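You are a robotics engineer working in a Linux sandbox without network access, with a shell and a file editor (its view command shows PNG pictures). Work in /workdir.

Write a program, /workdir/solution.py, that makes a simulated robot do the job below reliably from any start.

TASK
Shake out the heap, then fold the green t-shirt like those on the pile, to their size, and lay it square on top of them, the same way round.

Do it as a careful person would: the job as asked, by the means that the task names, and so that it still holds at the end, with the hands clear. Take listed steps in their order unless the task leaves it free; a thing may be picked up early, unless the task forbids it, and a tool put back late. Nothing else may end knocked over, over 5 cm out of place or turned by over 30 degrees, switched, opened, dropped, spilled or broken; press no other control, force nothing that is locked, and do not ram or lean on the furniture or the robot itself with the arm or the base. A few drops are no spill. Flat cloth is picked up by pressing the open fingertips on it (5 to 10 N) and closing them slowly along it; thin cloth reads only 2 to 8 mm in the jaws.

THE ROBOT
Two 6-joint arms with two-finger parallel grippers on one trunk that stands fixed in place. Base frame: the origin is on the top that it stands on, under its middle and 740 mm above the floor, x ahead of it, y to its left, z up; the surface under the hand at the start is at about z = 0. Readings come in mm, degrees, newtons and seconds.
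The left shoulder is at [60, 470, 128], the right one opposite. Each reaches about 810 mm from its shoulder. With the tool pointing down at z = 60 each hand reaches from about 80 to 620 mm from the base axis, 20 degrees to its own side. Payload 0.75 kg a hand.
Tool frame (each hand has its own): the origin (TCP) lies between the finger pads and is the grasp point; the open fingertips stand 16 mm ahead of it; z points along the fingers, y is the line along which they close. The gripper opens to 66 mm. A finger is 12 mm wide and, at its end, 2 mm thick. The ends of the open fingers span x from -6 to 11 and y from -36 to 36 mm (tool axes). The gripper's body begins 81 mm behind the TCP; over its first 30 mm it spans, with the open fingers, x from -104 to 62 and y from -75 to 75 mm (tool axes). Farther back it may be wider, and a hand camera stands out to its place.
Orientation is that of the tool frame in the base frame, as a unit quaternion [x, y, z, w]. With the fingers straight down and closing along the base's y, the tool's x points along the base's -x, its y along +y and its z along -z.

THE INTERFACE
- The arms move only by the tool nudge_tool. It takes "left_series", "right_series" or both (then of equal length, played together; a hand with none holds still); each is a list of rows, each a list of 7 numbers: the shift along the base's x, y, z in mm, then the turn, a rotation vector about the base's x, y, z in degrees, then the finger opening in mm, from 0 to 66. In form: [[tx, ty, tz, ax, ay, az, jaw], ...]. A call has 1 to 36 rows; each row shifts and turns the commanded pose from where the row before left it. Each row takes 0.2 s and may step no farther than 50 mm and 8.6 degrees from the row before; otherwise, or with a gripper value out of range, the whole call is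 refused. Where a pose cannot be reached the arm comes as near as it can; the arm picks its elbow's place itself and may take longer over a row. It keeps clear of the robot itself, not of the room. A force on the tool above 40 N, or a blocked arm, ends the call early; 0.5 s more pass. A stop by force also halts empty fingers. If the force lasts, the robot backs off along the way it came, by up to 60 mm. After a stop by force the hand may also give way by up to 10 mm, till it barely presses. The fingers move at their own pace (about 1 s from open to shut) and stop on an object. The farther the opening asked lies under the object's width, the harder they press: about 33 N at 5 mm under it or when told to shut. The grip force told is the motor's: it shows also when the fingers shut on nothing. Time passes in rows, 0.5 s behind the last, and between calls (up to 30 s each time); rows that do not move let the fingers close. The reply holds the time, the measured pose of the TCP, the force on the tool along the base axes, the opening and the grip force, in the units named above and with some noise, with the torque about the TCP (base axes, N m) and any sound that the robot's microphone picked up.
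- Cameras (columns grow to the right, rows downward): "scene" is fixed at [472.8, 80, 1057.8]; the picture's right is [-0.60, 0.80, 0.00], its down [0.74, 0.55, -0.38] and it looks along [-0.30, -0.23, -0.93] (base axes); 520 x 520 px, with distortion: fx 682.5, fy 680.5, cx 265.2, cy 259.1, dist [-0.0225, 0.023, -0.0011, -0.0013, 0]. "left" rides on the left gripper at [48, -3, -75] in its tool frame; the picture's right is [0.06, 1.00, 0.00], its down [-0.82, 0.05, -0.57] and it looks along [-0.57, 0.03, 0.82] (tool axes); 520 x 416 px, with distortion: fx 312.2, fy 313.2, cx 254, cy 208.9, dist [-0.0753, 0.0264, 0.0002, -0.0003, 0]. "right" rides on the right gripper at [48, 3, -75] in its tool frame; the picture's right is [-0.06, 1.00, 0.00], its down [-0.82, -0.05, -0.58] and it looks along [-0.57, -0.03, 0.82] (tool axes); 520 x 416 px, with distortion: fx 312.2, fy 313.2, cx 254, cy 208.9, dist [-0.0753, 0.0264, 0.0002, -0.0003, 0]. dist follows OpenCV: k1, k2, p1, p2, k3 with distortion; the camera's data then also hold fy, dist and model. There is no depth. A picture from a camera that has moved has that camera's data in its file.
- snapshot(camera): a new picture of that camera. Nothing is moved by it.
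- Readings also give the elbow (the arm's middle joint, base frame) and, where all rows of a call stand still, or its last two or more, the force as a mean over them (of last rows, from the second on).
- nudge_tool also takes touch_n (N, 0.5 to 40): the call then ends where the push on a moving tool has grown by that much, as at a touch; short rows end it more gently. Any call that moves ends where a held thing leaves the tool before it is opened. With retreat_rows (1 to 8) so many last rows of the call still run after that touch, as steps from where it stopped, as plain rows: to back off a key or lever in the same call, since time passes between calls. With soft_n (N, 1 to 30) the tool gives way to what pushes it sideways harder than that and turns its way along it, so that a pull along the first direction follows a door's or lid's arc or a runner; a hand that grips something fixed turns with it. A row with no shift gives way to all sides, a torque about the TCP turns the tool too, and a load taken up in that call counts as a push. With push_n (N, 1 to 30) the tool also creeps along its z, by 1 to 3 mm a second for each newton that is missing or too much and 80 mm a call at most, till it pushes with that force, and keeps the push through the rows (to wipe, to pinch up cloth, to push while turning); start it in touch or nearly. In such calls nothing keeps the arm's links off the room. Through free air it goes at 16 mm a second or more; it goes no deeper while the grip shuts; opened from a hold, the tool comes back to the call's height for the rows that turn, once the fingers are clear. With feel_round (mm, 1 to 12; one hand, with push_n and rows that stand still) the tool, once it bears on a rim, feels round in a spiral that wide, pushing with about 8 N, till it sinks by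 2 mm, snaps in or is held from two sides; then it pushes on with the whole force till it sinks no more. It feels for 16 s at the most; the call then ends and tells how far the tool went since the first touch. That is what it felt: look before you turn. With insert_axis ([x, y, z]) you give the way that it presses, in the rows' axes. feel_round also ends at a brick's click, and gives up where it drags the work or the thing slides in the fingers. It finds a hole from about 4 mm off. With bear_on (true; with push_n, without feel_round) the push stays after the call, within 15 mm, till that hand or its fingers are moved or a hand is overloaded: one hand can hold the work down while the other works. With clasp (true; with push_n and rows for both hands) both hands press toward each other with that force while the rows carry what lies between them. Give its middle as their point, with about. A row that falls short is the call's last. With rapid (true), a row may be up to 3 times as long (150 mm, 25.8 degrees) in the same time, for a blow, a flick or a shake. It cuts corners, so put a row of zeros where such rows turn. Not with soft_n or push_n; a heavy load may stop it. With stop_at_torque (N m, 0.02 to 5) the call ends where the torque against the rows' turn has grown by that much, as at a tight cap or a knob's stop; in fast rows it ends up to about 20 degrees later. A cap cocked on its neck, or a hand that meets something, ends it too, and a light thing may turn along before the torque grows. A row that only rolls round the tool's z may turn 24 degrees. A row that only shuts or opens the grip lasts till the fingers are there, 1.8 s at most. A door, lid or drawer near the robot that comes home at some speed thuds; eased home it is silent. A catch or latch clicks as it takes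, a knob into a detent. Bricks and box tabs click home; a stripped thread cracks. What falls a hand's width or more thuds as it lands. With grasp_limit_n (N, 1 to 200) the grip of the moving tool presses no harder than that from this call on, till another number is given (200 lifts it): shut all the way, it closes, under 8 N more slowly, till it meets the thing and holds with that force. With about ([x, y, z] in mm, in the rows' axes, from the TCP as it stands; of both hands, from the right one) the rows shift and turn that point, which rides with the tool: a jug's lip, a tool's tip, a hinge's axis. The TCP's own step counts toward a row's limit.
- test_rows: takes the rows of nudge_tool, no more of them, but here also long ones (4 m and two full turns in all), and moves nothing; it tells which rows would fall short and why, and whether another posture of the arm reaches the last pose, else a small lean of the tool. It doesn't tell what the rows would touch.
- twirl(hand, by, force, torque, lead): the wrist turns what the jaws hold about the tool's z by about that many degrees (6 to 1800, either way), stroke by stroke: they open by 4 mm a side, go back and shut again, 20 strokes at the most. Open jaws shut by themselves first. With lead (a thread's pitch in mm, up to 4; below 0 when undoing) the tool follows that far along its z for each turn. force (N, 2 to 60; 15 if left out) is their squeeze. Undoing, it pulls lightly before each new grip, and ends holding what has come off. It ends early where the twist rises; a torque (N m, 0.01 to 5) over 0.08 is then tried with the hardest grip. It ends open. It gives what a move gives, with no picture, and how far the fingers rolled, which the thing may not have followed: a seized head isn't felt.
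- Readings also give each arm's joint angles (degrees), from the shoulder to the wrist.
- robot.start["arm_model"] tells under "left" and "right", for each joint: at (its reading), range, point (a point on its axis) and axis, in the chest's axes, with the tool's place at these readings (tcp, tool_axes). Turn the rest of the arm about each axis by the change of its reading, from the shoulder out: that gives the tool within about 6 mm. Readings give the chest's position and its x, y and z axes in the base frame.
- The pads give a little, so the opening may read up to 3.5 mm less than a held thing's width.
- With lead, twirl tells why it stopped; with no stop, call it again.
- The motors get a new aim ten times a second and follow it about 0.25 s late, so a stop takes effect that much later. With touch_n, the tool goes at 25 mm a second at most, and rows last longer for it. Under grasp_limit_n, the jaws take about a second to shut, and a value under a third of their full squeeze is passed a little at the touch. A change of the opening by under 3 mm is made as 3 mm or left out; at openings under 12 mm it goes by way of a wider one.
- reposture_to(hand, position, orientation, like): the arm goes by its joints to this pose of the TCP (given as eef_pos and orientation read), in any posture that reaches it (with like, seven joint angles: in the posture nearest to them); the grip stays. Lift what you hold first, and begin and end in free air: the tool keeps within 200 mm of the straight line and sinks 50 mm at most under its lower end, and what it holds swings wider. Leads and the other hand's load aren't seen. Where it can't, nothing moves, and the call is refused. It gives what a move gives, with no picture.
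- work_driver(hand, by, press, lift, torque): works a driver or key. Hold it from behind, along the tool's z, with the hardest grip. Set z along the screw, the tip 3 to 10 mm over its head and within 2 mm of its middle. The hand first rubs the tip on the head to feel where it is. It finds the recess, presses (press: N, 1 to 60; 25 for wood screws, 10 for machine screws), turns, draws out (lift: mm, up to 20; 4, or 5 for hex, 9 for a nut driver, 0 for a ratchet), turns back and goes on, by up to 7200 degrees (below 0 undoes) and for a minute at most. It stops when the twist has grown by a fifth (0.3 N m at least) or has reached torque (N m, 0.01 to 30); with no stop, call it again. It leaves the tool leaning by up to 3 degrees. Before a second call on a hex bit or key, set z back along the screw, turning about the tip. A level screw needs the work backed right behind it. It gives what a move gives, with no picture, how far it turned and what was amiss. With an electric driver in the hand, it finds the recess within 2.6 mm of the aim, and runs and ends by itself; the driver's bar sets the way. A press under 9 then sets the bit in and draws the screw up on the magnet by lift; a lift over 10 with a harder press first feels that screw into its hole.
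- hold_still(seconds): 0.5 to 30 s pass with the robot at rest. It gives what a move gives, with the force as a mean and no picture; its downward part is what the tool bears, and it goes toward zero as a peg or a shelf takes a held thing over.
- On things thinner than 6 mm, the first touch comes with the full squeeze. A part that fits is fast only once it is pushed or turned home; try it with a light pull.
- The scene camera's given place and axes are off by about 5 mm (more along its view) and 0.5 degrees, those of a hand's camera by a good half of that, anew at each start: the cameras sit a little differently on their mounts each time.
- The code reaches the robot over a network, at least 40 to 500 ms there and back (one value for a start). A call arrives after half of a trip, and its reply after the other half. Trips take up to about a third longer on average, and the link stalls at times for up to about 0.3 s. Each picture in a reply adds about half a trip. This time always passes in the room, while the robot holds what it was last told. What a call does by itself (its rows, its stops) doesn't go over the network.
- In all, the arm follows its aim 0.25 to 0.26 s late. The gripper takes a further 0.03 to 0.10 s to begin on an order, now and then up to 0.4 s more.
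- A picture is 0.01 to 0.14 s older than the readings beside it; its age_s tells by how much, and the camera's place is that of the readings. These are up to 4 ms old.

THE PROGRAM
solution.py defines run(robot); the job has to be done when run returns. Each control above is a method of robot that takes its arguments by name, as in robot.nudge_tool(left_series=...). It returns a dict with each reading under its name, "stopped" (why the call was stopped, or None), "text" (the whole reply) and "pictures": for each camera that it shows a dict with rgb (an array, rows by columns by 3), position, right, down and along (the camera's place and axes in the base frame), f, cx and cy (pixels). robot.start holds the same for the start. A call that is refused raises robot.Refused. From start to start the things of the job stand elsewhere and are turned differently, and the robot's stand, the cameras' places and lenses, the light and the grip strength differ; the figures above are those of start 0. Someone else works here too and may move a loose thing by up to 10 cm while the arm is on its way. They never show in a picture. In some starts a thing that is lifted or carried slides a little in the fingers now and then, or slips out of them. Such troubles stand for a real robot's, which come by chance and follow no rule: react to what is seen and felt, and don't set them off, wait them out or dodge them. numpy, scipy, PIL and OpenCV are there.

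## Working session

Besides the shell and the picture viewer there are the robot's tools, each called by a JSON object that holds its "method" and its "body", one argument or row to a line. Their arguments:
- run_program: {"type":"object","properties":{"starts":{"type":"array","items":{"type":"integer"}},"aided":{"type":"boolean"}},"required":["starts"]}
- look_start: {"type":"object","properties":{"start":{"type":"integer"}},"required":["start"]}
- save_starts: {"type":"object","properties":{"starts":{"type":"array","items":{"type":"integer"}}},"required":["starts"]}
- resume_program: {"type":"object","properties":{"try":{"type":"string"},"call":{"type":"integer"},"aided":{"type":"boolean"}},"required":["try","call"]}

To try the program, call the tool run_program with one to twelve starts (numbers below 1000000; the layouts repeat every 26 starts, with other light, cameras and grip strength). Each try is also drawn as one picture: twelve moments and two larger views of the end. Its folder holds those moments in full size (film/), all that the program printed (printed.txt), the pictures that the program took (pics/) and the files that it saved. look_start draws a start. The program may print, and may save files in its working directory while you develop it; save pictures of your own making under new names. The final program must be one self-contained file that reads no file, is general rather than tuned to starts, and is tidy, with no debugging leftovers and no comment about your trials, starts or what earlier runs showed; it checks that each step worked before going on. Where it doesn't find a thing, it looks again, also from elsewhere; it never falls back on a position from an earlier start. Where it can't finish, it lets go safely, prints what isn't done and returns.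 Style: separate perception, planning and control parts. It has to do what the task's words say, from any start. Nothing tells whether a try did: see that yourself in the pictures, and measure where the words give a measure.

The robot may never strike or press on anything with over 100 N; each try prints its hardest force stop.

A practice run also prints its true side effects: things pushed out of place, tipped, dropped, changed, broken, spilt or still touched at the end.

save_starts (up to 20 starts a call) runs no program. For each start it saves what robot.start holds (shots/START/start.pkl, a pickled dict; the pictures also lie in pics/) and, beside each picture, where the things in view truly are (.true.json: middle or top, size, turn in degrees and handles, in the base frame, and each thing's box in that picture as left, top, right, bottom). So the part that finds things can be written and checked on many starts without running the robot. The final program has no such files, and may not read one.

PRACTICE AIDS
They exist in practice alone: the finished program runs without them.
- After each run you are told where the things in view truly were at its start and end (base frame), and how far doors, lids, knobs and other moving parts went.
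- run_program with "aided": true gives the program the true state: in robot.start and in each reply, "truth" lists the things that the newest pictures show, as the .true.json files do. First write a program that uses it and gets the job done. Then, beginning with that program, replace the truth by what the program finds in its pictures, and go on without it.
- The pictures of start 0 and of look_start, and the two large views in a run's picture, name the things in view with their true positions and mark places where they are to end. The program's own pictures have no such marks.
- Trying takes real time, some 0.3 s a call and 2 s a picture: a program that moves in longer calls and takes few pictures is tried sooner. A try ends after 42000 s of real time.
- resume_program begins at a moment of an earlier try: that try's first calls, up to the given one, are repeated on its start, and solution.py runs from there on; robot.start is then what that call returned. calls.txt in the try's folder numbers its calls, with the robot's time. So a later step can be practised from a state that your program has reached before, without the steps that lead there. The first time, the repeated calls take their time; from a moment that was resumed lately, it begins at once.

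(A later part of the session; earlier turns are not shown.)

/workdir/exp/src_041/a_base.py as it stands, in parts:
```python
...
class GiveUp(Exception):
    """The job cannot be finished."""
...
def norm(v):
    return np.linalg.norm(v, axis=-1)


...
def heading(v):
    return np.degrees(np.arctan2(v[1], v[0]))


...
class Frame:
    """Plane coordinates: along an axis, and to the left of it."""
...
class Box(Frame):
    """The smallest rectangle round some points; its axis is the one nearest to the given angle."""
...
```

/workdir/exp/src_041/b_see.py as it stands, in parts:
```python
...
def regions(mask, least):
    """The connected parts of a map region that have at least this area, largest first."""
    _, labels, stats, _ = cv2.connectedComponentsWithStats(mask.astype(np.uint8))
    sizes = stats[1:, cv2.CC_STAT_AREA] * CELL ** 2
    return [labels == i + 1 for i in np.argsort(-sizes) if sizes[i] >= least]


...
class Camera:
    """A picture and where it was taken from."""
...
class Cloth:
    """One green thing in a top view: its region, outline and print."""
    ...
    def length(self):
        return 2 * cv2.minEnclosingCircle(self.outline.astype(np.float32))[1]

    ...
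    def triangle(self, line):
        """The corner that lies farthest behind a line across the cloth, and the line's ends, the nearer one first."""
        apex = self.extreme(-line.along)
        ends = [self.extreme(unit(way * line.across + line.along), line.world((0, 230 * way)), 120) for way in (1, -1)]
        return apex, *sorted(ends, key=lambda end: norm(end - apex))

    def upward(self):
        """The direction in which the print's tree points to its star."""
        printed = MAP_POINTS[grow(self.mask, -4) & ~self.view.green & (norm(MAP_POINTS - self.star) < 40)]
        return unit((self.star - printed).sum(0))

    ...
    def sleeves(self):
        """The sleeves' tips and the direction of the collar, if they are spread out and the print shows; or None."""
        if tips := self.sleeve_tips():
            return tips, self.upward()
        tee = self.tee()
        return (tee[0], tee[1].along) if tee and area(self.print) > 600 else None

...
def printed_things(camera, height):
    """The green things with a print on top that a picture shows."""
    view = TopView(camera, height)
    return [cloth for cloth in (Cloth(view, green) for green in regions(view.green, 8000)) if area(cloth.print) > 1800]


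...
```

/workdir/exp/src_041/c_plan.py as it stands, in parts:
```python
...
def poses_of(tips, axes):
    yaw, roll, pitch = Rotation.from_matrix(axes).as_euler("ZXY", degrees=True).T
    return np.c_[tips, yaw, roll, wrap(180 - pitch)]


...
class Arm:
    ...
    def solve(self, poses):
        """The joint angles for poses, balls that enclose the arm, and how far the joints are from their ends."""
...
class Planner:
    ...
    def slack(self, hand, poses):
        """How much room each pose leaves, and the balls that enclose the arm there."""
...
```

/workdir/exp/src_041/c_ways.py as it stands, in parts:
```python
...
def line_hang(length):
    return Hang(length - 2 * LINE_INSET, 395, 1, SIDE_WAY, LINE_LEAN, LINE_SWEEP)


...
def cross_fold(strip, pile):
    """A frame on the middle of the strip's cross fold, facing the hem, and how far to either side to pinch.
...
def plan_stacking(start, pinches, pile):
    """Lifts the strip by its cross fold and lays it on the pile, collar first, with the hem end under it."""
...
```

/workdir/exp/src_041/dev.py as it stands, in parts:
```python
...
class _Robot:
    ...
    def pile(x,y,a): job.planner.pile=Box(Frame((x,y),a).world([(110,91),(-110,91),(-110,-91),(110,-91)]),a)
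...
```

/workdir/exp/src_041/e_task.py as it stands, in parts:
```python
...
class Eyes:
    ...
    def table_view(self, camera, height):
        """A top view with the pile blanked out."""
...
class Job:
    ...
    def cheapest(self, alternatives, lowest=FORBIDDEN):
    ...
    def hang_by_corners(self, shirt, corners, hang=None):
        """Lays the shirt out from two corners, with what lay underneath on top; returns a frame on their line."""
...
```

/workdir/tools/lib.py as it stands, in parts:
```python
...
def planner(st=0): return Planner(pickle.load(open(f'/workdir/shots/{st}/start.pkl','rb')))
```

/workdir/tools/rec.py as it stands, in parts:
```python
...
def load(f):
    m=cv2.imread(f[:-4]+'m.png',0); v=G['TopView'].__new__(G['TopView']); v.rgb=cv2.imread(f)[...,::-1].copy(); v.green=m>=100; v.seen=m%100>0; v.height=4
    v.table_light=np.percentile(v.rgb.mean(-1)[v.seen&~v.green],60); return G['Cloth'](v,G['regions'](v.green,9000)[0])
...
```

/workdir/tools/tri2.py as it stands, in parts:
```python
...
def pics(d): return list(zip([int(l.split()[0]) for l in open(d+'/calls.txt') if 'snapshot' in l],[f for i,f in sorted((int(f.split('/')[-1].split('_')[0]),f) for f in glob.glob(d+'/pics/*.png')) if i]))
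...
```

View /workdir/view/a.png

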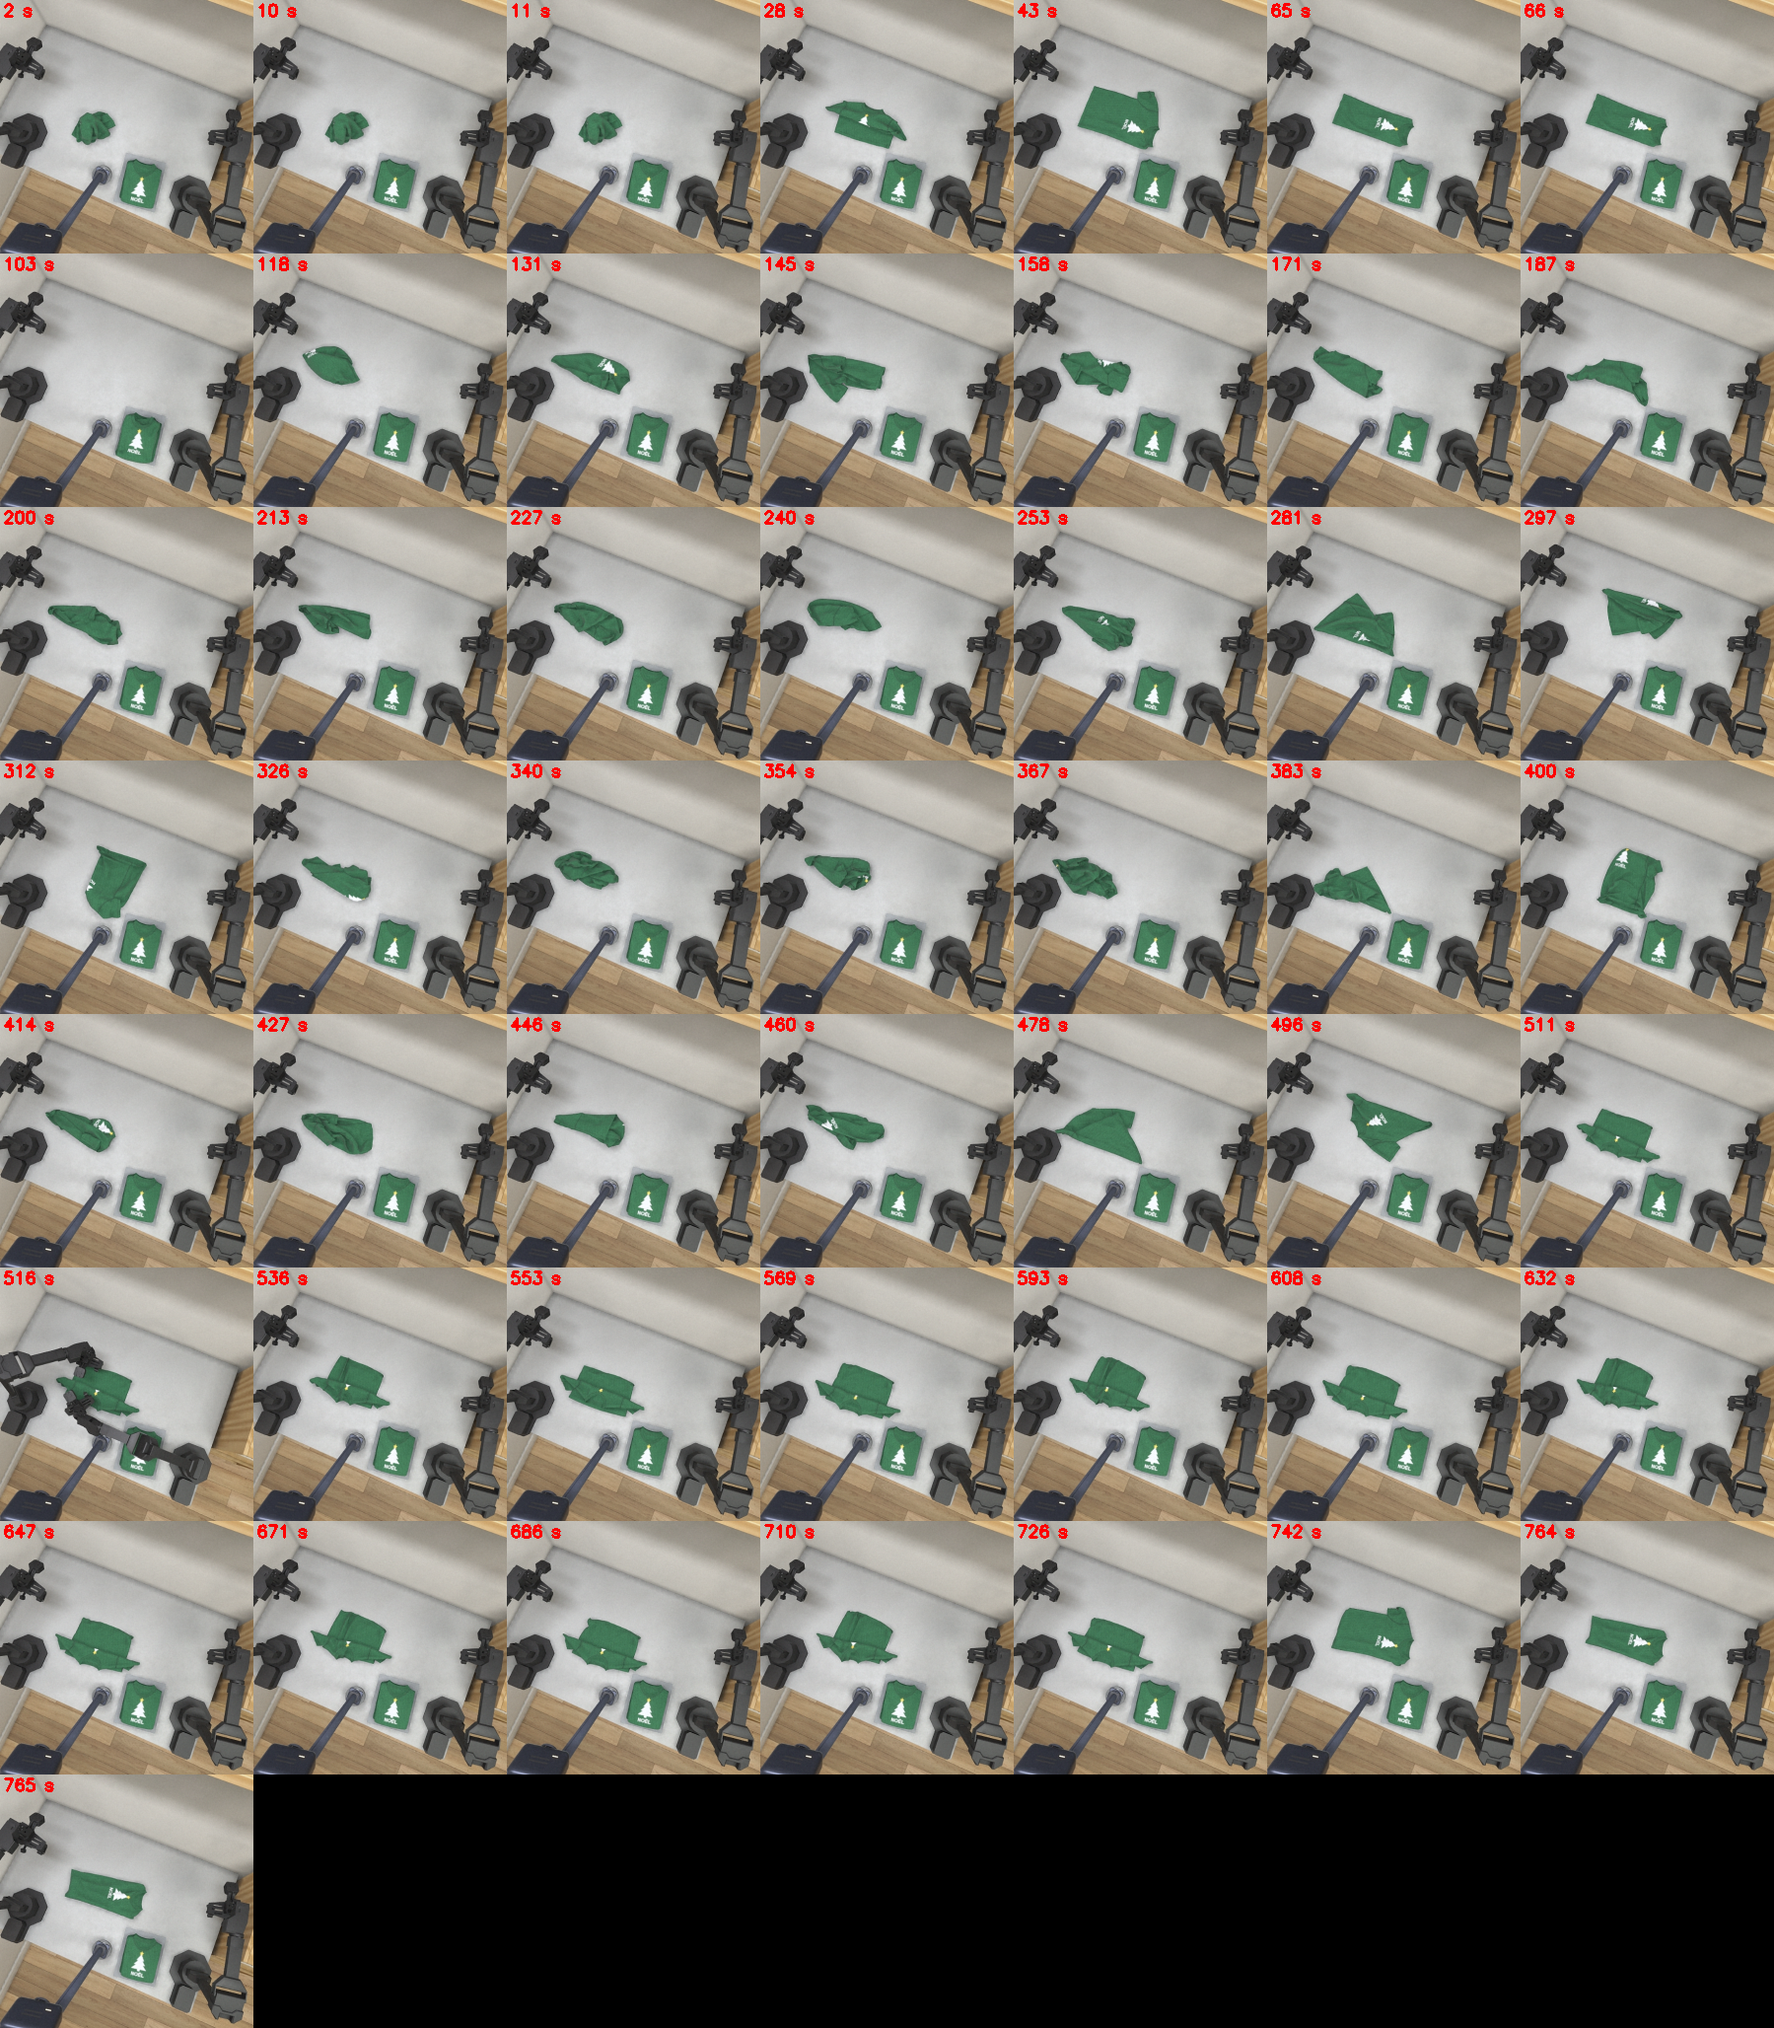

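```bash
cd /workdir/tools; cat rec.py fake.py; cat ../src/dev.py; cat make.py; grep -h -o "hand out of reach.*" ../runs/03*/log.txt | cut -c1-200 | head -20; grep -h -c "out of reach" ../runs/03[5-9]*/log.txt | tr '\n' ' '
```

```text
"""rec.py runs: what the recognisers say of all saved looks"""
import sys,glob,re,cv2,numpy as np,collections,types
G={}; exec(open('/workdir/src/a_base.py').read()+open('/workdir/src/b_see.py').read(),G)
def load(f):
    m=cv2.imread(f[:-4]+'m.png',0); v=G['TopView'].__new__(G['TopView']); v.rgb=cv2.imread(f)[...,::-1].copy(); v.green=m>=100; v.seen=m%100>0; v.height=4
    v.table_light=np.percentile(v.rgb.mean(-1)[v.seen&~v.green],60); return G['Cloth'](v,G['regions'](v.green,9000)[0])
if __name__=='__main__':
    C=collections.defaultdict(list)
    for run in sys.argv[1:]:
        for d in glob.glob(f'/workdir/runs/{run}_start*'):
            last='start'
            for l in open(d+'/log.txt'):
                if l.startswith('STEP') and l.split()[1] not in('fold_second_side','stack','push_pile'): last=l.split()[1]
                m=re.match(r'LOOK #(\d+) c',l); f=m and f'{d}/look_{int(m[1]):03d}.png'
                if m and last!='fold_first_side' and glob.glob(f[:-4]+'m.png'):
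                    c=load(f); s=c.sleeve_tips(); C[last,'ends' if s and c.ends() else 'sleeves' if s else '-','tee' if c.tee() else '-','print' if G['area'](c.print)>600 else '-'].append(f"{run[1:]}/{d.split('start')[1]}/{m[1]}")
    for k in sorted(C): print(k,len(C[k]),*C[k][:7])
"""fake.py starts...: kinematic stand-in with drawn pictures and an ideal cloth, to catch errors before a real try"""
import sys,json,pickle,numpy as np,os,time,cv2
from scipy.spatial.transform import Rotation as Rot
from geo import project
class Fake:
    class Refused(Exception): pass
    def __init__(s,st,G):
        s.G=G; s.start=pickle.load(open(f'/workdir/shots/{st}/start.pkl','rb')); T={}; s.rng=np.random.default_rng(st+int(os.environ.get('SEED',0))*1000)
        for k in range(st%26,46,26):
          for c in ['scene','left','right']:
            for t in json.load(open(f'/workdir/shots/{k}/pics/000_{c}.true.json'))['things']:
                key=t['name']+('top' if t['name'].startswith('folded') and t['centre'][2]>30 else '')
                if k==st or key not in T: T[key]=t
        s.T=T; s.start['truth']=list(T.values()) if os.environ.get('AID') else None; s.l=dict(s.start); s.l['text']='clock: 0'; s.mount={}
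        for h in('left','right'):
            R=Rot.from_quat(s.l[h+'_orientation']).as_matrix(); p=s.start['pictures'][h]
            s.mount[h]=((np.array(p['position'])-s.l[h+'_eef_pos'])@R,np.array([p[k] for k in('right','down','along')])@R)
        t=T['green t-shirt']; a,b=np.array(t['own_corners'])[2:,:2]; F=G['Frame']((a+b)/2,G['heading'](a-b))
        s.polys=[F.world([(125,0),(60,40),(30,75),(-30,75),(-60,40),(-125,0),(-60,-40),(0,-60),(60,-40)])]; s.marks=[]; s.z=3
        p=T['folded green t-shirttop']; s.pile=G['Frame'](p['centre'][:2],p['yaw']+90); s.B=p['centre'][1]<0; s.shakes=0; s.worst=99; s.gap=99; s.sides=0
        for n in [n for n in G if n.startswith('plan_') and n!='plan_lay_down']:
            def g(*a,_f=G[n],_n=n,**k): s.op=(_n,a); return _f(*a,**k)
            G[n]=g
        J=G['Job'].__init__
        def init(j,r): J(j,r); s.job=j
        G['Job'].__init__=init
    def apply(s):
        n,a=s.op; G=s.G; s.marks=[]; N=lambda *v: s.rng.normal(size=len(v))*v*float(os.environ.get('NOISE',1))
        F=G['Frame']; sym=lambda h:h+[(x,-y) for x,y in h[::-1]]
        def marks(f): s.marks=[(f.world([(255,32),(338,0),(255,-32)]),(250,250,250)),(f.world([(338,7),(338,-7),(352,-7),(352,7.)]),(240,215,40))]
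        if n=='plan_hang' and a[2].shakes==2:
            g=a[1]; f=F(g.world((-335,0))+N(6,8),g.angle+N(2)[0]); s.polys=[f.world(sym([(170,153),(280,160),(295,190),(325,235),(388,125),(410,80),(430,55),(419,25)]))]; marks(f); s.f=f
        elif n=='plan_hang' and a[0][0].thinnest:
            g=a[1]; f=F(g.origin,-90+N(2)[0]); s.f=f=F(f.world((-200,92))+N(4,4),f.angle); s.polys=[f.world([(0,153),(260,160),(257,188),(317,235),(388,125),(410,80),(430,55),(419,0),(430,-55),(403,-93),(0,-93)])]; marks(f)
        elif n=='plan_hang':
            g=a[1]; T=lambda P:g.world([(-y,x-252) for x,y in P]); s.polys=[T([(0,0),(161,204),(138,219),(138,296),(269,282),(350,270),(435,201),(463,124),(504,0)])]; s.sides+=1
            if s.sides%2==0: q=T([(339,170),(339-63,170-78)]); u=G['unit'](q[0]-q[1]); marks(F(q[0]-345*u,G['heading'](u)))
        elif n=='plan_drag': p=s.job.hands.aim[s.last][:2]; d=s.job.pile_side; s.polys=[p+np.array([(0,-15*d),(60,200*d),(50,330*d),(0,470*d),(-50,300*d)])]
        elif n=='plan_tuck': s.polys=[s.f.world([(0,93),(403,93),(430,55),(419,0),(430,-55),(403,-93),(0,-93)])]; marks(s.f)
        elif n in('plan_stacking','plan_nudge'): s.polys=[]
    def nudge_tool(s,**k):
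        s.l=dict(s.l); B={}; done=False; G=s.G
        for h in('left','right'):
            rows=k.get(h+'_series'); P=[]
            def pose():
                R=Rot.from_quat([s.l[h+'_orientation']]).as_matrix(); return G['poses_of'](s.l[h+'_eef_pos']+16*R[:,:,2],R)[0]
            if rows:
                assert len(rows)<=36; f=3 if k.get('rapid') else 1; n=len(rows)
                for r in rows:
                    assert np.linalg.norm(r[:3])<=50*f and np.linalg.norm(r[3:6])<=8.6*f and 0<=r[6]<=66,r
                    if s.l[h+'_grip_width']==5 and r[6]>5: done=True; s.last=h
                    s.l[h+'_eef_pos']=list(np.array(s.l[h+'_eef_pos'])+r[:3]); s.l[h+'_orientation']=list((Rot.from_rotvec(r[3:6],degrees=True)*Rot.from_quat(s.l[h+'_orientation'])).as_quat()); s.l[h+'_grip_width']=0 if s.l[h+'_grip_width']==0 and r[6]==0 else max(r[6],5); P.append(pose())
            s.l[h+'_joint angles']=np.insert(s.job.planner.arms[h].solve(pose())[0][0],2,0)*([-1,1,-1,1,-1,1,-1] if h=='left' else 1)
            m,B[h]=s.job.planner.slack(h,P or [pose()])
            if rows and s.l['clock']>0:
                s.worst=min(s.worst,m.min())
                if m.min()<-5: G['log']('FAKE slack',h,m.min().round(),np.round(P[m.argmin()]))
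        g=G['gaps'](B['left'],B['right']).min(); s.gap=min(s.gap,g)
        if g<5: G['log']('FAKE gap',g)
        if k.get('rapid'):
            s.shakes+=1
            if s.shakes==int(os.environ.get('SLIP',0)): s.l[os.environ.get('HAND','left')+'_grip_width']=0
        if done: s.apply()
        if hasattr(s,'op') and s.op[0]=='plan_push': s.pile=G['slid'](s.pile,*s.op[1][2:]); s.op=('pushed',)
        s.l['clock']+=.2*n+.5
        return s.l
    def snapshot(s,camera):
        p=dict(s.start['pictures'][camera]); at=s.G['at']
        if camera!='scene':
            R=Rot.from_quat(s.l[camera+'_orientation']).as_matrix(); o,A=s.mount[camera]
            p['position']=s.l[camera+'_eef_pos']+R@o; p['right'],p['down'],p['along']=A@R.T
        H,W=p['rgb'].shape[:2]; uv=np.stack(np.meshgrid(np.arange(W),np.arange(H)),-1).astype(float)
        n=cv2.undistortPoints(uv.reshape(-1,1,2),np.array([[p['f'],0,p['cx']],[0,p['fy'],p['cy']],[0,0,1]]),np.array(p['dist'],float)).reshape(H,W,2)
        ray=at(n,1.)@np.array([p[k] for k in('right','down','along')]); im=np.full((H,W,3),185,np.uint8); o=np.array(p['position']); g=(50,110,60)
        for z,items in((s.z,[(q,g) for q in s.polys]+s.marks),(50,[(s.pile.world([(-108,88),(86,88),(108,50),(98,0),(108,-50),(86,-88),(-108,-88)]),g),(s.pile.world([(-70,38),(25,0),(-70,-38)]),(250,250,250)),(s.pile.world([(22,7),(36,7),(36,-7),(22,-7)]),(240,215,40))])):
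            tex=np.zeros((1400,1400,3),np.uint8)
            for q,c in items: cv2.fillPoly(tex,[np.round(q+700).astype(np.int32)],c)
            w=(o[:2]+ray[...,:2]*((z-o[2])/np.minimum(ray[...,2:],-1e-3))+700).astype(np.float32); L=cv2.remap(tex,w,None,cv2.INTER_NEAREST); m=L.any(-1); im[m]=L[m]
        if camera!='scene': im[s.G['behind_fingers'](n[...,0]*.95,n[...,1]-.02)]=25
        p['rgb']=im; cv2.imwrite(camera+'.png',im[...,::-1])
        return {'pictures':{camera:p}}
if __name__=='__main__':
    for st in sys.argv[1:]:
        os.makedirs('/tmp/fk/'+st,exist_ok=True); os.chdir('/tmp/fk/'+st)
        G={'__name__':'__main__'}; exec(compile(open('/workdir/solution.py').read(),'/workdir/solution.py','exec'),G)
        t=time.time()
        try: r=Fake(int(st),G)
        except KeyError as e: print(st,'no truth',e); continue
        G['run'](r)
        print(st,'t %.0f cpu %.0f slack %.0f gap %.0f'%(r.l['clock'],time.time()-t,r.worst,r.gap),r.op[0] if hasattr(r,'op') else '',[l.strip()[:90] for l in open('log.txt') if 'SETBACK' in l or 'FAKE' in l][:3],flush=True)


# ============================ development only
import time as _time, json as _json, traceback as _tb
_log=open('log.txt','w'); _t0=_time.time(); _S={'n':0,'truth':[]}
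def log(*a): print(*a,file=_log,flush=True)
def _I(v): return np.round(np.array(v,float)).astype(int).tolist()
class _Robot:
    def __init__(s,r): s.r=r; s.start=r.start; s.Refused=r.Refused; s.keep(r.start)
    def keep(s,l):
        for t in l.get('truth') or []:
            k=t['name']+('top' if t['name'].startswith('folded') and t['centre'][2]>30 else ''); _S[k]=t
        return l
    def nudge_tool(s,**k):
        l=s.keep(s.r.nudge_tool(**k)); _S['n']+=1
        for ln in l['text'].split('\n'):
            if not any(k in ln.split(':')[0] for k in('clock','eef','orient','ft_','grip_w','finger_f','joint angles','joints allow','elbow','chest','mean force','so far')): log('     !',ln[:200])
        return l
    def reposture_to(s,**k):
        log('REPOSTURE',k['hand']); _S['n']+=1; l=s.r.reposture_to(**k); log('   ',l[k['hand']+'_joint angles'],l['stopped']); return l
    def snapshot(s,**k):
        _S['n']+=1; return s.keep(s.r.snapshot(**k))
def _tee():
    t=_S.get('green t-shirt')
    if t:
        K=np.array(t['corners'])[:,:2]
        log('     tee own',_I(t['own_corners']),'neck',_I(t['neck']),'open',t['lies_open'],'top',t['top_z'],'corners',_I(K),'sides',_I(norm(K-np.roll(K,1,0))))
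def _pile():
    t=_S.get('folded green t-shirttop')
    return (_I(t['centre'][:2]),wrap(t['yaw']+90)) if t else None
def _wrap(cls,name,after=None,before=None):
    f=getattr(cls,name) if cls else globals()[name]
    def g(*a,**k):
        if before: before(*a,**k)
        t=_time.process_time()
        try: r=f(*a,**k)
        except (Setback,GiveUp) as e:
            if not getattr(e,'told',0): log('SETBACK in',name,':',e); e.told=1
            raise
        _S['cpu']=_time.process_time()-t
        if after: after(r,*a,**k)
        return r
    if cls: setattr(cls,name,g)
    else: globals()[name]=g
def _show(tag):
    def f(r,s,*a,**k):
        l=s.reading; o='%s #%d t%.1f w%.0f'%(tag,_S['n'],l['clock'],_time.time()-_t0)
        for h in (a[0] if a and isinstance(a[0],dict) else HANDS): o+=' | %s %s c%s F%s w%.1f'%(h[0],_I(s.pose(h)[:3]),_I(np.r_[s.aim[h][:3],wrap(s.aim[h][3:])]),_I(l[h+'_ft_force']),l[h+'_grip_width'])+('/%.0f'%l[h+'_finger_force'] if tag=='  shut' else '')
        log(o.replace(', ',','))
    return f
for _n in('let_go','carry','shake','settle','press'): _wrap(Hands,_n,_show(_n))
_wrap(Hands,'work_jaws',lambda r,s,j,**k: _show('  shut')(r,s,j) if min(j.values())==0 else None)
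_wrap(Hands,'play'); _wrap(Hands,'travel'); _wrap(Job,'take'); _wrap(Eyes,'offset'); _wrap(Eyes,'from_above')
_wrap(None,'register',lambda r,c,tip,v,f,*a,**k: log('  register #%d'%_S['n'],_I(tip),None if r[0] is None else _I(r[0]),'agree %.2f cpu %.1f'%(r[1],_S['cpu'])))
_wrap(None,'local_offset',lambda r,c,v,f,e: log('  offset #%d'%_S['n'],_I(f),_I(r[0]),'exp',_I(e),'agree %.2f'%r[1],_I(_S['green t-shirt']['neck']) if 'green t-shirt' in _S else ''))
_wrap(Planner,'carry',lambda r,s,holds: log('  plan cost %.1f cpu %.1f'%(r[0],_S['cpu']),*[(h[0],_I(np.r_[w[2,:2],wrap(w[2,3:])]),_I(np.r_[w[-2,:2],wrap(w[-2,3:])])) for h,w in r[1].items()]))
_wrap(Options,'__init__',lambda r,s,p,h,hold: [log('    blocked',h,i,_I(s.poses[i,0,:3]),_I((FORBIDDEN-c.min())/100)) for i,c in enumerate(s.costs) if c.min()>=FORBIDDEN])
_wrap(Eyes,'find_shirt',lambda r,s,*a,**k: (log('LOOK #%d'%_S['n'],*(('centre',_I(r.centre),'area',_I(area(r.mask)),'print',_I(area(r.print)),'star',None if r.star is None else _I(r.star),'diag',_I(norm(np.subtract(*r.diagonal())))) if r else ('NONE',))),_tee()))
_wrap(Eyes,'sight_pile',lambda r,*a: log('PILE #%d'%_S['n'],r and (_I(r.box.origin),round(r.box.angle,1),_I(r.box.size),'star',_I(r.box.local(r.top.star)),len(r.top.hidden)),'true',_pile()))
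_wrap(Eyes,'find_pile',lambda r,*a: log('PILE close',_I(r.origin),round(r.angle,1),'true',_pile()))
def _top(r,s):
    b=s.sighting.box; L=b.local(r.outline); _S['k']=_S.get('k',0)+1
    log('TOP #%d'%_S['n'],'pile',_pile()); _tee(); log('     seen','over',_I(L.max(0)-b.size/2),_I(-L.min(0)-b.size/2),'fill %.2f'%(area(r.mask)/Box(r.outline,0).size.prod()),'star',None if r.star is None else _I(b.local(r.star)))
    A,B=np.meshgrid(np.arange(160,-160,-1.),np.arange(150,-150,-1.),indexing='ij'); c=copy.copy(_S['cam']); G=globals(); keep=G['MAP_POINTS']; G['MAP_POINTS']=b.world(np.dstack([A,B]))
    im=c.top_view(r.view.height)[0][...,::-1].copy(); G['MAP_POINTS']=keep
    cv2.polylines(im,[np.round((160,150)-b.local(s.sighting.top.outline))[:,::-1].astype(np.int32)],True,(0,0,255),1); cv2.imwrite('top_%d.png'%_S['k'],im)
_wrap(Eyes,'top_of_pile',_top)
_wrap(Hands,'camera',lambda r,*a:_S.update(cam=r))
_wrap(None,'cross_fold',lambda r,s,p: log('CROSS',_I(r[0].origin),round(r[0].angle,1),_I(r[1]),'box',_I(Box(s.outline,-90).size),'star',_I(r[0].local(s.star))))
for _n in('drag_by_corner','hang_by_corners','check_pile','hang_by_sleeves','take_off_pile','recover','fold_first_side','fold_second_side','stack','push_pile'):
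    _wrap(Job,_n,before=lambda *a,_n=_n,**k: _step(_n))
_LIMIT=10000
def _step(n):
    log('STEP',n); _S['step']=n; _S['watch']=n in('stack','push_pile')
    if n[:4] in('drag','hang','take','fold') and _time.time()-_t0>_LIMIT: raise GiveUp('dev time limit')
_wrap(Job,'folded_so_far',lambda r,*a: log('     WIDTHS',[_I(np.ptp([f.local(r[0].end(f,0,w))[0] for w in(1,-1)])) for f in [Frame(r[0].star+d*r[1].along,r[1].angle+90) for d in(-320,-230,-140,-60,20)]]))
_wrap(Eyes,'star_under',lambda r,s,h,p: log('     star',h,None if r is None else _I(r if not _pile() else Frame(*_pile()).local(r)),_I(s.hands.aim[h][3:])))
_wrap(None,'printed_things',lambda r,c,z: c.on_hand or not _pile() or [log('     star scene',_I(Frame(*_pile()).local(t.star)),_I(Box(t.outline,_pile()[1]).angle-_pile()[1]),len(t.hidden)) for t in r if t.star is not None and norm(t.star-_pile()[0])<80])
_wrap(Job,'trial_pull'); _wrap(Hands,'strain',lambda r,s: log('     strain %.0f'%r))
_wrap(Fit,'__init__',lambda r,s,t,b,_: log('     FIT',_I(s.shift),_I((np.hstack([s.outline,-s.outline]).max(0)-np.percentile(np.hstack([s.outline,-s.outline]),90,axis=0)).max()),True,s.flaw<=1,'print',area(t.print)))
def _save(r,*a,**k):
    if r:
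        import pickle,gzip; _S['look']='look_%03d'%_S['n']; _S['im']=im=r.view.rgb[...,::-1].copy(); im[~r.view.seen]//=2; cv2.imwrite(_S['look']+'.png',im)
        cv2.imwrite(_S['look']+'m.png',(r.view.green*100+r.view.seen*50).astype(np.uint8))
_wrap(Eyes,'find_shirt',_save)
def _mark(s,poses,holds):
    for h,o in holds.items(): cv2.circle(_S['im'],_I((o.track[0,:2]-MAP_CORNER)/CELL),3,(0,0,255) if h=='right' else (255,0,0),-1)
    cv2.imwrite(_S['look']+'g.png',_S['im'])
_wrap(Hands,'pinch',before=_mark)
for _n in [n for n in list(globals()) if n.startswith('plan_') and n!='plan_drag']:
    _wrap(None,_n,before=lambda *a,_n=_n,**k: log(_n.upper(),*[(_I(x.origin),round(x.angle,1),_I(getattr(x,'size',0))) if isinstance(x,Frame) else _I(x) for x in a if not isinstance(x,(Cloth,str,Hang,Hold,dict)) and not (isinstance(x,list) and isinstance(x[0],Hold))]))
def _hanging(r,s,w,*a,**k):
    if not _S.get('watch') or 'green t-shirt' not in _S: return
    s.robot.snapshot(camera='scene'); t=_S.get('green t-shirt')
    a,b=(s.pose(h)[:3] for h in HANDS); f=Frame((a+b)[:2]/2,heading(a-b)-90); L=lambda P:_I(np.c_[f.local(np.array(P)[:,:2]),np.array(P)[:,2:]])
    log('     HANG',L(t['corners']),'own',L(t['own_corners']),'neck',L([t['neck']]))
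_wrap(Hands,'carry',_hanging)
_DROP=None
def _drop(r,s,*a,**k):
    global _DROP
    if _DROP and _S.get('step')==_DROP[0] and min(s.aim[h][2] for h in _DROP[1:])>150:
        hs=_DROP[1:]; _DROP=None; log('DROP',hs); s.work_jaws(dict.fromkeys(hs,25),rows=3); s.work_jaws(dict.fromkeys(hs,0),rows=3)
_wrap(Hands,'carry',_drop)
_REJECT=0
def _rej(r,s,*a):
    global _REJECT
    if _REJECT: _REJECT-=1; s.flaw=9; log('DROP forced reject')
_wrap(Fit,'__init__',_rej)
_FORCE=0
_ends=Cloth.ends
def _e(s):
    global _FORCE
    r=_ends(s)
    if _FORCE: _FORCE-=1; return None
    return r
Cloth.ends=_e
def _resume(r):
    st=r.start=dict(r.start); log('RESUME',[k for k in st if 'left' not in k and 'right' not in k],list(st['pictures']))
    st['pictures']={h:r.snapshot(camera=h)['pictures'][h] for h in HANDS}
    st.setdefault('arm_model',{h:{'point':[0,[60,470*SIDE[h],0]]} for h in HANDS})
    job=Job(r); job.lifted=True
    def pile(x,y,a): job.planner.pile=Box(Frame((x,y),a).world([(110,91),(-110,91),(-110,-91),(110,-91)]),a)
    def offsets(l,r): job.eyes.offsets={'left':[np.array(l,float)],'right':[np.array(r,float)]}
    G=globals(); G.update(job=job,pile=pile,offsets=offsets); log(_RESUME)
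    try: exec(_RESUME,G)
    except Exception as e: log(_tb.format_exc()); print('CRASH',repr(e)[:150])
_run=run
def run(robot):
    if _RESUME: return _resume(_Robot(robot))
    if _HASH:
        p=robot.start['pictures']; v=_HASH[int(round(p['left']['f']*10+p['scene']['f']*10))%len(_HASH)]; log('VARIANT',v); exec(v,globals())
    if _KEYS:
        p=robot.start['pictures']; k=p['left']['f']*7+p['scene']['f']+3*p['scene']['position'][0]
        v=_KEYS[min(_KEYS,key=lambda q:abs(q-k))]; log('VARIANT',v); exec(v,globals())
    r=_Robot(robot)
    try: _run(r)
    except Exception as e: log(_tb.format_exc()); print('CRASH',repr(e)[:150])
    r.snapshot(camera='scene'); log('END #%d'%_S['n'],'pile',_pile()); _tee()
"""make.py final | make.py [start='python statements' ...] : builds solution.py (with logging unless final)"""
import sys,pickle,glob
src=''.join(open(f).read() for f in sorted(glob.glob('/workdir/src/?_*.py')))
if sys.argv[1:]!=['final']:
    K={}; R=None
    if sys.argv[1:2]==['resume']: R=sys.argv[2]; del sys.argv[1:]
    H=None
    if sys.argv[1:2]==['hash']: H=sys.argv[2:]; del sys.argv[1:]
    for a in sys.argv[1:]:
        s,v=a.split('=',1); p=pickle.load(open(f'/workdir/shots/{s}/start.pkl','rb'))['pictures']
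        K[round(float(p['left']['f']*7+p['scene']['f']+3*p['scene']['position'][0]),1)]=v
    assert len(K)==len(sys.argv)-1
    src+=''.join(open(f).read() for f in glob.glob('/workdir/src/exp.py'))+open('/workdir/src/dev.py').read()+f'_KEYS={K!r}; _RESUME={R!r}; _HASH={H!r}\n'; print([int(a.split('=')[0]) for a in sys.argv[1:]])
open('/workdir/solution.py','w').write(src)
hand out of reach, approached as far as the arm can: row 3 (row 3: the arm would meet the robot's body; short by 5.0 mm and 0.0 degrees)
hand out of reach, approached as far as the arm can: row 1 (row 1: the arm would meet the robot's body; short by 5.0 mm and 1.0 degrees)
hand out of reach, approached as far as the arm can: row 3 (row 3: the arm would meet the robot's body; short by 13.0 mm and 0.0 degrees)
hand out of reach, approached as far as the arm can: row 1 (row 1: the arm would meet the robot's body; short by 21.0 mm and 0.0 degrees)
hand out of reach, approached as far as the arm can: row 1 (row 1: the arm would meet the robot's body; short by 24.0 mm and 1.0 degrees)
hand out of reach, approached as far as the arm can: row 1 (row 1: the arm would meet the robot's body; short by 26.0 mm and 1.0 degrees)
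hand out of reach, approached as far as the arm can: row 3 (row 3: the arm would meet the robot's body; short by 13.0 mm and 0.0 degrees)
hand out of reach, approached as far as the arm can: row 1 (row 1: the arm would meet the robot's body; short by 21.0 mm and 0.0 degrees)
hand out of reach, approached as far as the arm can: row 1 (row 1: the arm would meet the robot's body; short by 24.0 mm and 0.0 degrees)
hand out of reach, approached as far as the arm can: row 1 (row 1: the arm would meet the robot's body; short by 26.0 mm and 0.0 degrees)
hand out of reach, approached as far as the arm can: row 3 (row 3: the arm would meet the robot's body; short by 8.0 mm and 0.0 degrees)
hand out of reach, approached as far as the arm can: row 1 (row 1: the arm would meet the robot's body; short by 20.0 mm and 0.0 degrees)
hand out of reach, approached as far as the arm can: row 1 (row 1: the arm would meet the robot's body; short by 22.0 mm and 0.0 degrees)
hand out of reach, approached as far as the arm can: row 1 (row 1: the arm would meet the robot's body; short by 24.0 mm and 0.0 degrees)
hand out of reach, approached as far as the arm can: row 3 (row 3: the arm would meet the robot's body; short by 16.0 mm and 0.0 degrees)
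hand out of reach, approached as far as the arm can: row 1 (row 1: the arm would meet the robot's body; short by 22.0 mm and 0.0 degrees)
hand out of reach, approached as far as the arm can: row 1 (row 1: the arm would meet the robot's body; short by 23.0 mm and 0.0 degrees)
hand out of reach, approached as far as the arm can: row 1 (row 1: the arm would meet the robot's body; short by 24.0 mm and 0.0 degrees)
hand out of reach, approached as far as the arm can: row 3 (row 3: the arm would meet the robot's body; short by 9.0 mm and 0.0 degrees)
hand out of reach, approached as far as the arm can: row 1 (row 1: the arm would meet the robot's body; short by 20.0 mm and 0.0 degrees)
0 0 0 0 0 2 0 20 0 0 0 0 0 0 5 0 0 0 0 0 0 0 0 0 1 12 0 0 0 0 0 0 0 0 0 0 0 0 0 0 0 0 0 0 1 0 0 0 0 0 0 0 0 0 0 0 0 0 0 0 
```

```bash
cd /workdir/tools; export OMP_NUM_THREADS=1; grep -h -o "hand out of reach.*" ../runs/0[23]*/log.txt | sed -E 's/.*\(row [0-9]+: //' | awk '{d=$(NF-1); if (d>2) print}' | sort | uniq -c | sort -rn | head -20
cat > _c.py <<'E'
import glob,json,pickle,cv2,numpy as np,sys
G={}; exec(''.join(open(f).read() for f in sorted(glob.glob('/workdir/src/?_*.py'))),G); globals().update(G)
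from tri2 import pics
def cam(f):
    j=json.load(open(f[:-4]+'.json')); j['rgb']=cv2.imread(f)[...,::-1].copy(); return Camera(j,'scene' not in f)
class R: start=pickle.load(open('/workdir/shots/0/start.pkl','rb'))
np.set_printoptions(suppress=True,linewidth=170)
for s,n in((425342,765),(451265,579)):
    job=Job(R); P=dict(pics(f'/workdir/runs/041_start{s}')); c=cam(P[n])
    t=[t for t in printed_things(c,50) if t.length()<330][0]; job.planner.pile=pile=Box(t.outline,heading(t.upward())); print(s,pile.origin,pile.angle,pile.size)
    v=job.eyes.table_view(c,8); sh=Cloth(v,regions(v.green,9000)[0])
    def take(view,alts,anchored=False):
        ways,holds=job.cheapest(alts)
        for h,w in ways.items(): print(h); print(np.c_[w,job.planner.arms[h].solve(w)[0],job.planner.slack(h,w)[0]].round()[1:16])
        raise GiveUp()
    job.take=take
    try:
        if s==425342: take(None,plan_stacking(*cross_fold(sh,pile),job.stacking_aim))
        else:
            print(sh.sleeves()); a,nr,f=sh.triangle(Frame((430,-40),0)); job.hang_by_corners(sh,(a,f),line_hang(np.clip(norm(f-a)+30,200,469)))
    except GiveUp: pass
    for i in P:
        if i>n:
            k=cam(P[i]); h=P[i].split('_')[-1][:-4]; o,A=job.planner.mounts[h]; ax=(np.linalg.inv(k.axes)@A); print(i,h,poses_of([k.position-ax@o],ax[None]).round())
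E
python3 _c.py
```

```text
     10 the arm can't take that pose from this posture; short by 0.0 mm and 3.0 degrees)
     10 joint 4, 6 at its end (1 is at the shoulder); short by 4.0 mm and 5.0 degrees)
      7 joint 4, 6 at its end (1 is at the shoulder); short by 6.0 mm and 4.0 degrees)
      7 joint 4, 6 at its end (1 is at the shoulder); short by 5.0 mm and 5.0 degrees)
      6 joint 4 at its end (1 is at the shoulder); short by 8.0 mm and 5.0 degrees)
      4 the arm would meet the robot's body; short by 13.0 mm and 7.0 degrees)
      4 the arm would meet the robot's body; short by 12.0 mm and 7.0 degrees)
      4 joint 4, 6 at its end (1 is at the shoulder); short by 6.0 mm and 6.0 degrees)
      3 joint 4, 6 at its end (1 is at the shoulder); short by 8.0 mm and 6.0 degrees)
      3 joint 4, 6 at its end (1 is at the shoulder); short by 7.0 mm and 4.0 degrees)
      2 joint 4, 6 at its end (1 is at the shoulder); short by 7.0 mm and 6.0 degrees)
      2 joint 4, 6 at its end (1 is at the shoulder); short by 10.0 mm and 7.0 degrees)
      1 the arm would meet the robot's body; short by 7.0 mm and 4.0 degrees)
      1 the arm would meet the robot's body; short by 14.0 mm and 7.0 degrees)
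      1 the arm is stretched; short by 26.0 mm and 3.0 degrees)
      1 the arm is stretched; short by 0.0 mm and 4.0 degrees)
      1 the arm can't take that pose from this posture; short by 0.0 mm and 8.0 degrees)
      1 the arm can't take that pose from this posture; short by 0.0 mm and 5.0 degrees)
      1 the arm can't take that pose from this posture; short by 0.0 mm and 4.0 degrees)
      1 joint 4, 6 at its end (1 is at the shoulder); short by 9.0 mm and 7.0 degrees)
425342 [  43.87015745 -200.63916739] 7.696051120758057 [220.26815485 178.86074243]
left
[[ 376.  131.   48. -171.    0.   33.  -37.   43.   62.  -23.   99.  136.   17.]
 [ 351.  127.    3. -171.    0.   33.  -39.   43.   71.  -24.   89.  138.   24.]
 [ 354.  122.   48. -171.   12.   30.  -36.   33.   79.  -29.   83.  145.   17.]
 [ 359.  110.  103. -171.   12.   38.  -36.   37.   65.  -34.   99.  140.   22.]
 [ 364.   93.  163. -171.   12.   35.  -37.   37.   52.  -34.  107.  132.   28.]
 [ 366.   79.  223. -171.   24.   35.  -36.   34.   48.  -42.  106.  134.   21.]
 [ 366.   79.  273. -171.   36.   35.  -33.   29.   51.  -50.  103.  139.   23.]
 [ 366.   79.  318. -171.   48.   35.  -31.   25.   53.  -58.   99.  145.   17.]
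 [ 332.   48.  318. -153.   36.   46.  -36.   21.   58.  -56.   93.  125.   37.]
 [ 292.   14.  318. -135.   24.   57.  -42.   16.   69.  -59.   82.  108.   54.]
 [ 248.  -24.  318. -117.   12.   57.  -52.    9.   78.  -52.   64.   82.   80.]
 [ 201.  -68.  318.  -98.    0.   57.  -65.    7.   80.  -38.   48.   48.   79.]
 [ 154. -117.  318.  -80.  -12.   57.  -78.   11.   75.  -14.   38.    3.   36.]
 [ 153. -117.  290.  -80.  -24.   57.  -75.   11.   82.  -33.   33.   11.   34.]
 [ 150. -118.  265.  -80.  -36.   57.  -72.   12.   87.  -55.   32.   23.   31.]]
right
[[ 228.  107.   48.    9.    0.   33.   85.   49.   51.  -33.   74.   83.   21.]
 [ 253.  111.    3.    9.    0.   33.   82.   54.   51.  -34.   69.   84.   26.]
 [ 251.  106.   48.    9.   12.   30.   80.   41.   66.  -30.   56.   87.   58.]
 [ 251.   93.  103.    9.   12.   38.   83.   35.   69.  -39.   60.   93.   38.]
 [ 251.   75.  163.    9.   24.   46.   84.   23.   82.  -52.   52.  110.   20.]
 [ 254.   61.  223.    9.   24.   46.   84.   18.   78.  -47.   58.  102.   24.]
 [ 254.   61.  273.    9.   24.   46.   84.   18.   69.  -43.   64.   94.   24.]
 [ 254.   61.  318.    9.   24.   46.   84.   19.   58.  -41.   71.   87.   24.]
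 [ 230.   -4.  318.   27.   24.   46.   80.   -2.   88.  -30.   53.   72.   76.]
 [ 212.  -67.  318.   45.   36.   35.   60.  -15.  100.   24.   52.   19.   13.]
 [ 197. -126.  318.   63.   48.   35.   41.  -18.  107.   55.   73.  -15.    7.]
 [ 185. -180.  318.   82.   60.   46.   27.  -19.  116.   69.   92.  -31.   12.]
 [ 173. -230.  318.  100.   60.   57.   18.  -18.  119.   70.  107.  -42.   18.]
 [ 172. -230.  290.  100.   60.   57.   18.  -17.  123.   68.  105.  -48.   20.]
 [ 169. -230.  265.  100.   60.   57.   18.  -16.  128.   67.  103.  -53.   22.]]
768 left [[ 358.  121.   38. -171.   -1.   23.]]
769 right [[ 233.  105.   34. -170.    1.  -20.]]
451265 [329.6641129  280.05715986] 174.42780303955078 [226.43711772 181.91678323]
([array([452., 150.]), array([ 162., -220.])], array([-0.72240939,  0.6914656 ]))
left
[[ 444.  124.   45. -111.    0.    0.  -42.   36.   68.   -0.   76.   69.   23.]
 [ 444.  124.    0. -111.    0.    0.  -42.   39.   71.   -0.   69.   69.   12.]
 [ 444.  124.   49. -111.    0.    0.  -42.   36.   67.   -0.   77.   69.   25.]
 [ 428.  121.   99. -109.    0.    0.  -43.   32.   65.   -0.   83.   66.   55.]
 [ 407.  122.  148. -106.    0.    0.  -45.   27.   63.   -0.   90.   61.   51.]
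 [ 382.  123.  198. -103.    0.   11.  -43.   19.   68.  -10.   88.   60.   63.]
 [ 358.  122.  247. -100.    0.   11.  -45.   16.   63.   -9.   95.   53.   51.]
 [ 332.  119.  296.  -96.    0.   11.  -48.   15.   54.   -8.  103.   46.   32.]
 [ 307.  114.  346.  -93.   12.   11.  -57.   10.   53.    3.  102.   38.   30.]
 [ 285.  108.  395.  -90.   24.   11.  -67.    9.   46.   17.  104.   33.   17.]
 [ 285.  134.  395.  -90.   24.   11.  -65.    3.   54.   17.  102.   34.   31.]
 [ 170.  128.  360.  -90.   12.   11.  -78.   -3.   66.    9.  103.   17.   56.]
 [ 125.  128.  325.  -90.    0.   11.  -78.   -6.   76.   -2.  100.   12.   56.]
 [ 150.  128.  262.  -90.    0.   11.  -73.   -8.   90.   -3.   87.   17.   47.]
 [ 205.  134.  200.  -90.    0.   11.  -64.   -6.  100.   -5.   76.   27.   57.]]
right
[[ 187. -197.   45.  356.    0.    0.   65.   -1.  126.   -0.   56.   69.   74.]
 [ 187. -197.    0.  356.    0.    0.   65.    4.  129.   -0.   47.   69.   74.]
 [ 187. -197.   49.  356.    0.    0.   65.   -2.  125.   -0.   57.   69.   74.]
 [ 198. -201.   99.  362.    0.    0.   63.   -6.  119.   -0.   67.   61.   54.]
 [ 211. -215.  148.  373.    0.    0.   59.  -10.  114.   -0.   77.   46.   34.]
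 [ 225. -230.  198.  386.    0.    0.   55.  -13.  107.   -0.   86.   30.   24.]
 [ 240. -243.  247.  399.    0.    0.   51.  -13.   97.   -0.   96.   13.   23.]
 [ 256. -254.  296.  411.   12.    0.   39.  -10.   86.   12.  106.   -9.   34.]
 [ 271. -263.  346.  424.   12.   11.   33.  -11.   77.   17.  109.  -24.   31.]
 [ 285. -270.  395.  435.   12.   22.   24.   -9.   67.   27.  114.  -36.   25.]
 [ 285. -295.  395.  435.   24.   33.    9.  -12.   77.   44.  114.  -40.   24.]
 [ 170. -289.  360.  435.   36.   44.    4.  -36.  111.   57.  109.  -38.   20.]
 [ 125. -289.  325.  435.   36.   44.    6.  -46.  122.   57.  106.  -38.   12.]
 [ 150. -289.  262.  435.   36.   44.    5.  -43.  133.   54.   99.  -51.   16.]
 [ 205. -295.  200.  435.   36.   44.    2.  -28.  137.   52.   91.  -67.   27.]]
581 right [[ 499. -207.  291.  165.    1.  -43.]]
583 right [[ 484. -366.  290.  121.    1.  -43.]]
586 left [[ 433. -110.   31.  -50.   -0.   33.]]
587 right [[319.  81.  29. 173.   2. -43.]]
```

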